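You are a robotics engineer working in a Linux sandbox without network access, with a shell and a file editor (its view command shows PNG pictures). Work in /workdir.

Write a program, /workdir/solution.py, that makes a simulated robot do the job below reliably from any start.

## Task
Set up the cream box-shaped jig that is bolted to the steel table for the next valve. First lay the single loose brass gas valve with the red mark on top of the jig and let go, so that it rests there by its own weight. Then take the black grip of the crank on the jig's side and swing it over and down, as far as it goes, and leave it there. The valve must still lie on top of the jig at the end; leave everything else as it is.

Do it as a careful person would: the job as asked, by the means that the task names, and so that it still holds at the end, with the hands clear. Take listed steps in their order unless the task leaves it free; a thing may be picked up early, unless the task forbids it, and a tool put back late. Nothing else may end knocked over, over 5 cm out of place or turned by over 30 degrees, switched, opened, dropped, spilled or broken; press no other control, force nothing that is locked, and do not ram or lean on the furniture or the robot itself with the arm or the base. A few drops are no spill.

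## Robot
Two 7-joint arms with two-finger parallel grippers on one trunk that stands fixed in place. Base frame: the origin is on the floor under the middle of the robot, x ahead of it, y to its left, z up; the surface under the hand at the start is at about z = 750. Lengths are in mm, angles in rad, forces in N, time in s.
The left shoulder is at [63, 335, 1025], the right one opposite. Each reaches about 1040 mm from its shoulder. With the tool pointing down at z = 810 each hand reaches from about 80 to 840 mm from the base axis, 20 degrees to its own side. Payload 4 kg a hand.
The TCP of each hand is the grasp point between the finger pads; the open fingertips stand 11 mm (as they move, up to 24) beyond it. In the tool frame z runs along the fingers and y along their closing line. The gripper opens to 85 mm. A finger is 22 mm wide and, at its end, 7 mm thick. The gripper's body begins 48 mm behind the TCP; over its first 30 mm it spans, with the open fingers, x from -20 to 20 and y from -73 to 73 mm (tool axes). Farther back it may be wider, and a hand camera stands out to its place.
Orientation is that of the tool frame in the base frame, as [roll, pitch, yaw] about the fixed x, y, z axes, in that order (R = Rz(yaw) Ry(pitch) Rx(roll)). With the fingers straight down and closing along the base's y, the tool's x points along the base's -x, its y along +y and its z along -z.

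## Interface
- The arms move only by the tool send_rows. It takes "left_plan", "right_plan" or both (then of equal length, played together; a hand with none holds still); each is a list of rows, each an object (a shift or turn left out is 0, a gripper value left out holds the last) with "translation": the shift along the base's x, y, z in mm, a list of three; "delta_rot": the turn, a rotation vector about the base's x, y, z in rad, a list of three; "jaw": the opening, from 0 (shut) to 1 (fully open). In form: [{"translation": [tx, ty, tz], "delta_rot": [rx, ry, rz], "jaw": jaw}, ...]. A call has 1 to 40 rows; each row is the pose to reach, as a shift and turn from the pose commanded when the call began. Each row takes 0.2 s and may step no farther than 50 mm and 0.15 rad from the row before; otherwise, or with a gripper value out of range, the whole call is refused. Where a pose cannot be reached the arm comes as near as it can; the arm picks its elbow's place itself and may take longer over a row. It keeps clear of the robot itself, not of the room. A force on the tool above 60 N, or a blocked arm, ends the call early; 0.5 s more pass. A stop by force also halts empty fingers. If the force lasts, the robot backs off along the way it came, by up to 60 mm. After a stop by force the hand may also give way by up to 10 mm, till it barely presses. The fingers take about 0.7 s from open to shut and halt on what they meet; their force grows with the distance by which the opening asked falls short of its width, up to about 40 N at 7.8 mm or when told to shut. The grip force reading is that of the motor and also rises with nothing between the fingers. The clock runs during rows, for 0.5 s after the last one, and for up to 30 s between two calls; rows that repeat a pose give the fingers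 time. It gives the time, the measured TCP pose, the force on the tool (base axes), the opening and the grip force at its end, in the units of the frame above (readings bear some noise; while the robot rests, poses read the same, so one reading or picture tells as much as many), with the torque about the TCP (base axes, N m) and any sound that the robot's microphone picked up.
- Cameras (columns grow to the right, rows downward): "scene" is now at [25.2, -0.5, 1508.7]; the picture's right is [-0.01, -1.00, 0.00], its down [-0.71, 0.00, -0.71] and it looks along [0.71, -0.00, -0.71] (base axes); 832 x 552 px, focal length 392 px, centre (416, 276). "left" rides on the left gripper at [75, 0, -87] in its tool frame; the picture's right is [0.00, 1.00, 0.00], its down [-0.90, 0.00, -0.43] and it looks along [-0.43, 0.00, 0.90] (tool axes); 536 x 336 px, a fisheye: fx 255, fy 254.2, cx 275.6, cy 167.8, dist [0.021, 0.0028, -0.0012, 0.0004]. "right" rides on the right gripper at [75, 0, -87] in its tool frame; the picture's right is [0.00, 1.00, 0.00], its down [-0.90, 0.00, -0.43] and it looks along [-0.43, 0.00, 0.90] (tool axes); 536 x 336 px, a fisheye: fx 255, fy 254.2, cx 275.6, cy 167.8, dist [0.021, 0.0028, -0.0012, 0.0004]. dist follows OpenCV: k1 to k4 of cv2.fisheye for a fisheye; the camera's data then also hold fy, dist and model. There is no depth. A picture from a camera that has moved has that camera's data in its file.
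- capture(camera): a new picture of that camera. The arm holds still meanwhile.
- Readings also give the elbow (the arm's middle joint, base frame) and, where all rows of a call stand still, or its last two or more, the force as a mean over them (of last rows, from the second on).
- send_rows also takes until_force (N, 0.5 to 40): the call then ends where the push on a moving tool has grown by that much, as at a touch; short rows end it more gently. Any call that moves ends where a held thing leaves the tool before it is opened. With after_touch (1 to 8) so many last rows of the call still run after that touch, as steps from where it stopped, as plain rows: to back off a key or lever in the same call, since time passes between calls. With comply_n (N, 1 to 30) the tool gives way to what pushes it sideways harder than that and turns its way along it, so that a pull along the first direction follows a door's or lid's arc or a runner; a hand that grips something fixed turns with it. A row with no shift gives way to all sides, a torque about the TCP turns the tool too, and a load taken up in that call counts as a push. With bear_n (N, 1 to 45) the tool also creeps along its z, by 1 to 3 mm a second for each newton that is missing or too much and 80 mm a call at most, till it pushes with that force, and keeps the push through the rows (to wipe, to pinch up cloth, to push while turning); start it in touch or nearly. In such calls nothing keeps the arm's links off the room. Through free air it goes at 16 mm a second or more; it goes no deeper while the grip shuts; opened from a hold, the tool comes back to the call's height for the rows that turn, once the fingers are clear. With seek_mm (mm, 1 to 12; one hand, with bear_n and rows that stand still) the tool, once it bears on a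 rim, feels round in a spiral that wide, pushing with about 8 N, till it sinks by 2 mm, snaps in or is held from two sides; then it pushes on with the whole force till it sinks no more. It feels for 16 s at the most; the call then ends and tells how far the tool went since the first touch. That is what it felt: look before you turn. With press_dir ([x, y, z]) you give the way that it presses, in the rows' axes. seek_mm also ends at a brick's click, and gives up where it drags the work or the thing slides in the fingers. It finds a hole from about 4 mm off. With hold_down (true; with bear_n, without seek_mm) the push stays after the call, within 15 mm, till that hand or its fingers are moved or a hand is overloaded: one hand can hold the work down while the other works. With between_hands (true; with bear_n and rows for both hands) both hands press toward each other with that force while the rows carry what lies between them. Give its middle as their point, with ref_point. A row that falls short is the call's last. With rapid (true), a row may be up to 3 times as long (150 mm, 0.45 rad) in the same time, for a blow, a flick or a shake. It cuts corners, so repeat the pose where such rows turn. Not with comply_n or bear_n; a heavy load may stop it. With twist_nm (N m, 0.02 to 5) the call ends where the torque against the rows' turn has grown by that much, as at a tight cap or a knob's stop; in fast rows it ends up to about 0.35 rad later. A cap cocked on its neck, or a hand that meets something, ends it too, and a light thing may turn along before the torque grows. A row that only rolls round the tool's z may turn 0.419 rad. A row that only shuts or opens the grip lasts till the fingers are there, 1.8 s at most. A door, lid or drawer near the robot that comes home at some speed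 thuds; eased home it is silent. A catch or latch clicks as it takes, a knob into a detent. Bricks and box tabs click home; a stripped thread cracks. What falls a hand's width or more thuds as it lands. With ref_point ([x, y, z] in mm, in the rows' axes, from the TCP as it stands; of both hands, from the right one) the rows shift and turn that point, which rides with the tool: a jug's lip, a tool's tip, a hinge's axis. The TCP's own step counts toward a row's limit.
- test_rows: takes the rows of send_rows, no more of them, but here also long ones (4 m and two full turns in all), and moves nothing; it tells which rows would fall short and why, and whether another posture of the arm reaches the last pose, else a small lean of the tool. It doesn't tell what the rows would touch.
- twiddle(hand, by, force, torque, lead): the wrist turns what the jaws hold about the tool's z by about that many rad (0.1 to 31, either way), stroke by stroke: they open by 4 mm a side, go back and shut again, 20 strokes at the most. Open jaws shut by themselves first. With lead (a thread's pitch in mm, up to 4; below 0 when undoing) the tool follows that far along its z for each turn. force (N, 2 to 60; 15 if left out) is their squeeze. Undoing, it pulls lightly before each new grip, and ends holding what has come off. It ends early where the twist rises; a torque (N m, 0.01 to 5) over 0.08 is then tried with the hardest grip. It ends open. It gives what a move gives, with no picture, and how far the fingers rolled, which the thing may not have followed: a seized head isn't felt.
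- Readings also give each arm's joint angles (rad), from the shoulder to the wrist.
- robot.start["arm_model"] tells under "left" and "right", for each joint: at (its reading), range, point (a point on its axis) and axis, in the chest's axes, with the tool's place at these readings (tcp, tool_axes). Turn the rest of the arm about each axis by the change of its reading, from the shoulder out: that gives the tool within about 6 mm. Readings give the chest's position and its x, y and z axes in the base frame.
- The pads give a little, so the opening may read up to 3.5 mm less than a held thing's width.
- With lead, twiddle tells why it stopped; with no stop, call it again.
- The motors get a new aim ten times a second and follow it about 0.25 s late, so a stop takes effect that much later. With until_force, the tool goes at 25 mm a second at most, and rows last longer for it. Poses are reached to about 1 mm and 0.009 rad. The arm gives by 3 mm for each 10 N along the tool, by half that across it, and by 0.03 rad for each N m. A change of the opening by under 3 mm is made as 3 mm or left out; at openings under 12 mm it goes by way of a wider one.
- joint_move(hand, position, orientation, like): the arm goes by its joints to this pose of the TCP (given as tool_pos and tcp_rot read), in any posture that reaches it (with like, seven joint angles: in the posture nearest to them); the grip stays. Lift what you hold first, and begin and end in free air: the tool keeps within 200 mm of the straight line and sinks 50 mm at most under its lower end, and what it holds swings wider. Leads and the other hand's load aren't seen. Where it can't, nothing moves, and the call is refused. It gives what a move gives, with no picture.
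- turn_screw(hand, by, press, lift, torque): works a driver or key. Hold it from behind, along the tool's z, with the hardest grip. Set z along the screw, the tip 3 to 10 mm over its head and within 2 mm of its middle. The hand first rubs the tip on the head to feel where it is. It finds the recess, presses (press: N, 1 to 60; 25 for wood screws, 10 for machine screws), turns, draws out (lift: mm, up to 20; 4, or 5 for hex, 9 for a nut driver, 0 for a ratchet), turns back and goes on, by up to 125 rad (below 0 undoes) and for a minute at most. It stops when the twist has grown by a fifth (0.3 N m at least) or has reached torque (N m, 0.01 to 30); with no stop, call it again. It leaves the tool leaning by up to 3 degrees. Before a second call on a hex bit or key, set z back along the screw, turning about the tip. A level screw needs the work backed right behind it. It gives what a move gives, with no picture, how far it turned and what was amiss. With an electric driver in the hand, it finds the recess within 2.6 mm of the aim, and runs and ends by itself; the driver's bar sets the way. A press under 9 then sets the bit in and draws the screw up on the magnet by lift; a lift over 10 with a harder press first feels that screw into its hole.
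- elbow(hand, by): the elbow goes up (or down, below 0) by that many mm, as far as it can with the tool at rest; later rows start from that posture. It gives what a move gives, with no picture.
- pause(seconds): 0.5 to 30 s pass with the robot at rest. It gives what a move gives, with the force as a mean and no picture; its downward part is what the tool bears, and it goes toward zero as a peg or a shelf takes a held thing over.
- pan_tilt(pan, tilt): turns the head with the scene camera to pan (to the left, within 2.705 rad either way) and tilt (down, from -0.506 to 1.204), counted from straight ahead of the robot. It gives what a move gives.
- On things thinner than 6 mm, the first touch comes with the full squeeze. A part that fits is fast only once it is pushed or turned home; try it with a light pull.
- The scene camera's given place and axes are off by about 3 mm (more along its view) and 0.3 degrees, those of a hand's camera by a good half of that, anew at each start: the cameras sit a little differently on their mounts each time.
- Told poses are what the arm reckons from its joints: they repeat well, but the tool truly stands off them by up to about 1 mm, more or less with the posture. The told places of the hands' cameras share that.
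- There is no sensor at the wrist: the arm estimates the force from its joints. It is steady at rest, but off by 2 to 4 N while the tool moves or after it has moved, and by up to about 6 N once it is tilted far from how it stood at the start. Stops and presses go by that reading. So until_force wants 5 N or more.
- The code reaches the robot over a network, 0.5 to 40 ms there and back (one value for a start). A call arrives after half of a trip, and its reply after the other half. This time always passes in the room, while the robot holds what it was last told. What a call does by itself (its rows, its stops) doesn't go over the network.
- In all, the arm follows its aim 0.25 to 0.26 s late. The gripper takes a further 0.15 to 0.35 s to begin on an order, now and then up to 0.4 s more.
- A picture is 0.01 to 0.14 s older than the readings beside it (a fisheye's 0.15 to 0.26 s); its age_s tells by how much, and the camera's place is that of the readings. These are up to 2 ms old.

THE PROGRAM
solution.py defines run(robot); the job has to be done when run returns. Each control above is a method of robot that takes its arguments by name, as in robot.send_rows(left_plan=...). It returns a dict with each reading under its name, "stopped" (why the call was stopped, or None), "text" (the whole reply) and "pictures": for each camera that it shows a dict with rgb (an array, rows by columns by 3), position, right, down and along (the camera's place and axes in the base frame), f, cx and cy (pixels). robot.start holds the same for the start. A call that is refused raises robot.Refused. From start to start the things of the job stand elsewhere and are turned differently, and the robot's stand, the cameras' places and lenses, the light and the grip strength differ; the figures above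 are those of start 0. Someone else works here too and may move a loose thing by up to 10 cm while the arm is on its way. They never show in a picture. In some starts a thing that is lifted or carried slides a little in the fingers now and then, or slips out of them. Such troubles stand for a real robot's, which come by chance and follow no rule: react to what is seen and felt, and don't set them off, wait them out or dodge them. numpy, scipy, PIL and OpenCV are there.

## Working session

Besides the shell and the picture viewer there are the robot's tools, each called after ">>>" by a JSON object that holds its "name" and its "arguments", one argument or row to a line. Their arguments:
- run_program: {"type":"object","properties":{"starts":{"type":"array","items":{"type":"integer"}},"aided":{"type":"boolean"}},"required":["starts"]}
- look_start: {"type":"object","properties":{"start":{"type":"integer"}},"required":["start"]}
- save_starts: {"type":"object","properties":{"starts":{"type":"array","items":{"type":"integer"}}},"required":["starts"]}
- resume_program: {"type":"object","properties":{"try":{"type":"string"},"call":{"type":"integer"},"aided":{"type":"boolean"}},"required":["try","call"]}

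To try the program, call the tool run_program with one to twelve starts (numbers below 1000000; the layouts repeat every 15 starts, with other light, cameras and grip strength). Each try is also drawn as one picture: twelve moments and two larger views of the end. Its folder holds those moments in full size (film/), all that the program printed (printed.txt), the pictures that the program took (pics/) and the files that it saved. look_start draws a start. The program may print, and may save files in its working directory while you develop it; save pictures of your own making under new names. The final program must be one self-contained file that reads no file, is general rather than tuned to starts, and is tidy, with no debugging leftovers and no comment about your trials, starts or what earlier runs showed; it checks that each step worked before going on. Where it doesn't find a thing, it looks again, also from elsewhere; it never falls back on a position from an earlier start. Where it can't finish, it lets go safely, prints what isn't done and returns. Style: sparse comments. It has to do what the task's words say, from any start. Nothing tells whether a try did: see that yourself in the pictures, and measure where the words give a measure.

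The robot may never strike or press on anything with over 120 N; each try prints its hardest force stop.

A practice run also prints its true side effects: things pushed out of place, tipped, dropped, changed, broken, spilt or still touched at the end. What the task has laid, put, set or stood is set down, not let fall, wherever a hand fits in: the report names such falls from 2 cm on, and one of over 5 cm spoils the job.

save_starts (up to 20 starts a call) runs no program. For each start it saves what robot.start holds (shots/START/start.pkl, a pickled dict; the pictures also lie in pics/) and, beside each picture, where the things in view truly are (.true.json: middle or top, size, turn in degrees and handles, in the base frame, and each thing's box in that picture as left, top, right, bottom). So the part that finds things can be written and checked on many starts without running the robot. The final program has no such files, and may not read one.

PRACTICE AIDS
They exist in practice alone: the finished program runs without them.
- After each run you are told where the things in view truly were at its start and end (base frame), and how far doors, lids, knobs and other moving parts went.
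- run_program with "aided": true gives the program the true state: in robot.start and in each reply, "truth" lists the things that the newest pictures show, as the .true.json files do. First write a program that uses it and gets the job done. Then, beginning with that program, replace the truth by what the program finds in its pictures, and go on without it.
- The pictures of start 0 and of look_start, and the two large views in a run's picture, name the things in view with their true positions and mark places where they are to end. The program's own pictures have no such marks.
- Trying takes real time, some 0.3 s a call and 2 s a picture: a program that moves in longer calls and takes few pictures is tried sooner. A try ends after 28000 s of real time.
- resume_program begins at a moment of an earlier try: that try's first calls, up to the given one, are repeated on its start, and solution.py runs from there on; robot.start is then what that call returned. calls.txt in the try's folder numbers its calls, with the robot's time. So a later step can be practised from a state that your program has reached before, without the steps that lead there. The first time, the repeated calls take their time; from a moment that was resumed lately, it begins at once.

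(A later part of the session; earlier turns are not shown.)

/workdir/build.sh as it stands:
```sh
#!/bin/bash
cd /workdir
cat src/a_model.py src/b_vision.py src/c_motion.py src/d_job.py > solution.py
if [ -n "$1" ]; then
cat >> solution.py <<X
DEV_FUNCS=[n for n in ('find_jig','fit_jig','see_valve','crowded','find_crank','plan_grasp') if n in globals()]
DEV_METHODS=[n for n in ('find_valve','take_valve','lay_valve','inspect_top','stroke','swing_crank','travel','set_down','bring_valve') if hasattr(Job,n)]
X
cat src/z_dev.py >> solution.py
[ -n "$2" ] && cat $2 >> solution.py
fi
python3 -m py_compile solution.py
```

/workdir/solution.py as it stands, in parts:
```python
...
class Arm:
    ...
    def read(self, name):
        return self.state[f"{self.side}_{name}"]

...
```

```bash
cd /workdir; ./build.sh; md5sum solution.py; python3 - <<'X'
import glob,re,collections
# every grip on the valve in the logged runs: crowded?, width, force, outcome
rows=[]
for f in sorted(glob.glob('runs/0[12][0-9]_start*/log.txt')):
    if int(f[5:8])<14: continue
    L=open(f).read().split('\n'); cr=None
    for n,l in enumerate(L):
        if '> plan_grasp' in l: cr=False
        if '> crowded True' in l: cr=True
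        if '> take_valve' in l:
            g=None
            for k in range(n-1,max(n-7,0),-1):
                m=re.search(r'send_ 1 \[.*?\] F \[.*?\] w (2[2-7]\.\d) ([\d.]+)',L[k])
                if m: g=(float(m[1]),float(m[2])); lost=any('left the tool' in x for x in L[k:n]); break
            if g:
                carry=not lost and any('left the tool' in x for x in L[n:n+5] if 'send_' in x)
                rows.append((f[5:-8],cr,g[0],g[1],'lift' if lost else 'carry' if carry else 'ok'))
print(collections.Counter((r[1],r[4]) for r in rows))
for lo,hi in((0,25),(25,32),(32,60)): print('force',lo,hi,collections.Counter(r[4] for r in rows if lo<=r[3]<hi))
for r in rows:
    if 'start15' in r[0] and len(r[0])>12: print(r)
X
```

```text
60e4093938a10b54da220e08c43c1b87  solution.py
Counter({(False, 'ok'): 58, (False, 'carry'): 23, (False, 'lift'): 12, (True, 'carry'): 1, (True, 'ok'): 1})
force 0 25 Counter({'ok': 10, 'carry': 4, 'lift': 1})
force 25 32 Counter({'ok': 15, 'lift': 5, 'carry': 5})
force 32 60 Counter({'ok': 34, 'carry': 15, 'lift': 6})
('022_start1500', False, 24.0, 24.4, 'carry')
('022_start1500', False, 24.0, 24.2, 'carry')
('022_start1500', False, 24.0, 23.7, 'lift')
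('022_start1500', False, 24.0, 23.7, 'carry')
('022_start1500', False, 24.0, 24.1, 'ok')
('022_start1510', False, 23.9, 36.8, 'lift')
('022_start1510', False, 23.9, 36.4, 'carry')
('022_start1510', False, 23.9, 36.6, 'carry')
('022_start1510', False, 23.9, 36.3, 'ok')
```

>>> {"name": "run_program", "arguments": {
  "starts": [1512,1513,1514]
}}

```text
start 1512: the program ran to its end; ended at 146 s after 74 calls; force stops 0; side effects: none; picture: runs/023_start1512/film.png
truly, at the start (base frame, mm): red-dot gas valve middle [489.0, -197.0, 763.0], turned 157.0 degrees; bolted assembly jig middle [656.0, 270.0, 858.0], turned 0.0 degrees; assembly jig crank middle [715.0, 152.0, 912.0], turned to -0.0 degrees (shut 0.0, open 100.0); air screwdriver middle [494.0, 14.0, 766.0], turned 15.0 degrees
truly, at the end (base frame, mm): red-dot gas valve middle [624.0, 258.0, 968.0], turned -134.0 degrees; bolted assembly jig middle [656.0, 270.0, 858.0], turned 0.0 degrees; assembly jig crank middle [815.0, 188.0, 876.0], turned to 100.0 degrees (shut 0.0, open 100.0); five-valve manifold middle [564.0, -569.0, 806.0], turned 72.0 degrees; five-valve manifold middle [625.0, -615.0, 806.0], turned 73.0 degrees
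truly, parts that move: assembly jig crank turns from 0 (shut) to 100 (open) degrees: -0 at the start, -0 to 100 on the way, 100 at the end

start 1513: the program ran to its end; ended at 150 s after 72 calls; force stops 0; side effects: none; picture: runs/023_start1513/film.png
truly, at the start (base frame, mm): red-dot gas valve middle [545.0, -323.0, 763.0], turned -19.0 degrees; bolted assembly jig middle [706.0, 120.0, 858.0], turned 0.0 degrees; assembly jig crank middle [765.0, 2.0, 912.0], turned to -0.0 degrees (shut 0.0, open 100.0); table fan blades middle [460.0, 520.0, 1089.0], turned to -0.0 degrees (shut 0.0, open 360.0); table fan middle [460.0, 533.0, 1015.0], turned 0.0 degrees; air screwdriver middle [544.0, -136.0, 766.0], turned 15.0 degrees
truly, at the end (base frame, mm): red-dot gas valve middle [673.0, 99.0, 968.0], turned 35.0 degrees; bolted assembly jig middle [706.0, 120.0, 858.0], turned 0.0 degrees; assembly jig crank middle [864.0, 38.0, 877.0], turned to 99.8 degrees (shut 0.0, open 100.0); five-valve manifold middle [614.0, -719.0, 806.0], turned 72.0 degrees; table fan blades middle [460.0, 520.0, 1089.0], turned to -0.0 degrees (shut 0.0, open 360.0)
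truly, parts that move: assembly jig crank turns from 0 (shut) to 100 (open) degrees: -0 at the start, -0 to 100 on the way, 99.8 at the end; table fan blades turns from 0 (shut) to 360 (open) degrees: -0 at the start, -0 to -0 on the way, -0 at the end

start 1514: the program ran to its end; ended at 140 s after 78 calls; force stops 0; side effects: none; picture: runs/023_start1514/film.png
truly, at the start (base frame, mm): red-dot gas valve middle [550.0, -159.0, 763.0], turned -153.0 degrees; bolted assembly jig middle [656.0, 270.0, 858.0], turned 0.0 degrees; assembly jig crank middle [715.0, 152.0, 912.0], turned to -0.0 degrees (shut 0.0, open 100.0); air screwdriver middle [494.0, 14.0, 766.0], turned 15.0 degrees
truly, at the end (base frame, mm): red-dot gas valve middle [628.0, 256.0, 968.0], turned -134.0 degrees; bolted assembly jig middle [656.0, 270.0, 858.0], turned 0.0 degrees; assembly jig crank middle [815.0, 188.0, 876.0], turned to 100.0 degrees (shut 0.0, open 100.0); five-valve manifold middle [564.0, -569.0, 806.0], turned 72.0 degrees; five-valve manifold middle [625.0, -615.0, 806.0], turned 73.0 degrees
truly, parts that move: assembly jig crank turns from 0 (shut) to 100 (open) degrees: -0 at the start, -0 to 100 on the way, 100 at the end
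```

```bash
cd /workdir; md5sum solution.py; for d in runs/023_start*; do echo "$d printed=$(wc -c < $d/printed.txt)"; done; python3 - <<'X'
import glob,os
for d in sorted(glob.glob('runs/023_start*')):
    it=iter([f for f in sorted(glob.glob(d+'/pics/*.png')) if '/000_' not in f]); out=''
    for l in open(d+'/calls.txt'):
        k=l.split()[-1]
        if k=='capture': out+='\n   S' if 'scene' in next(it) else 'H'
        else: out+={'send_rows':'m','pause':'.','test_rows':'t','joint_move':'J','pan_tilt':'p'}[k]
    print(d,out)
X
```

```text
60e4093938a10b54da220e08c43c1b87  solution.py
runs/023_start1512 printed=0
runs/023_start1513 printed=0
runs/023_start1514 printed=0
runs/023_start1512 mmp.
   Stm.Htm.Hmmm.mtmmm.mtm.HtmJ.tmmm.mm.mm.mm.mm.mm.mm.mm.mm.mm.mtmJ.tm.Hm
runs/023_start1513 mmJ.p.
   Stm.Htm.Hmmm.mtmmm.mtm.HtmJ.tmmm.mm.mm.mm.mm.mm.mm.mm.m.tm.J.tm.Hm
runs/023_start1514 mmp.
   Stm.Htm.Htm.Hmmm.mtmmm.mtm.HtmJ.tmmm.mm.mm.mm.mm.mm.mm.mm.mm.mm.mtmJ.tm.Hm
```

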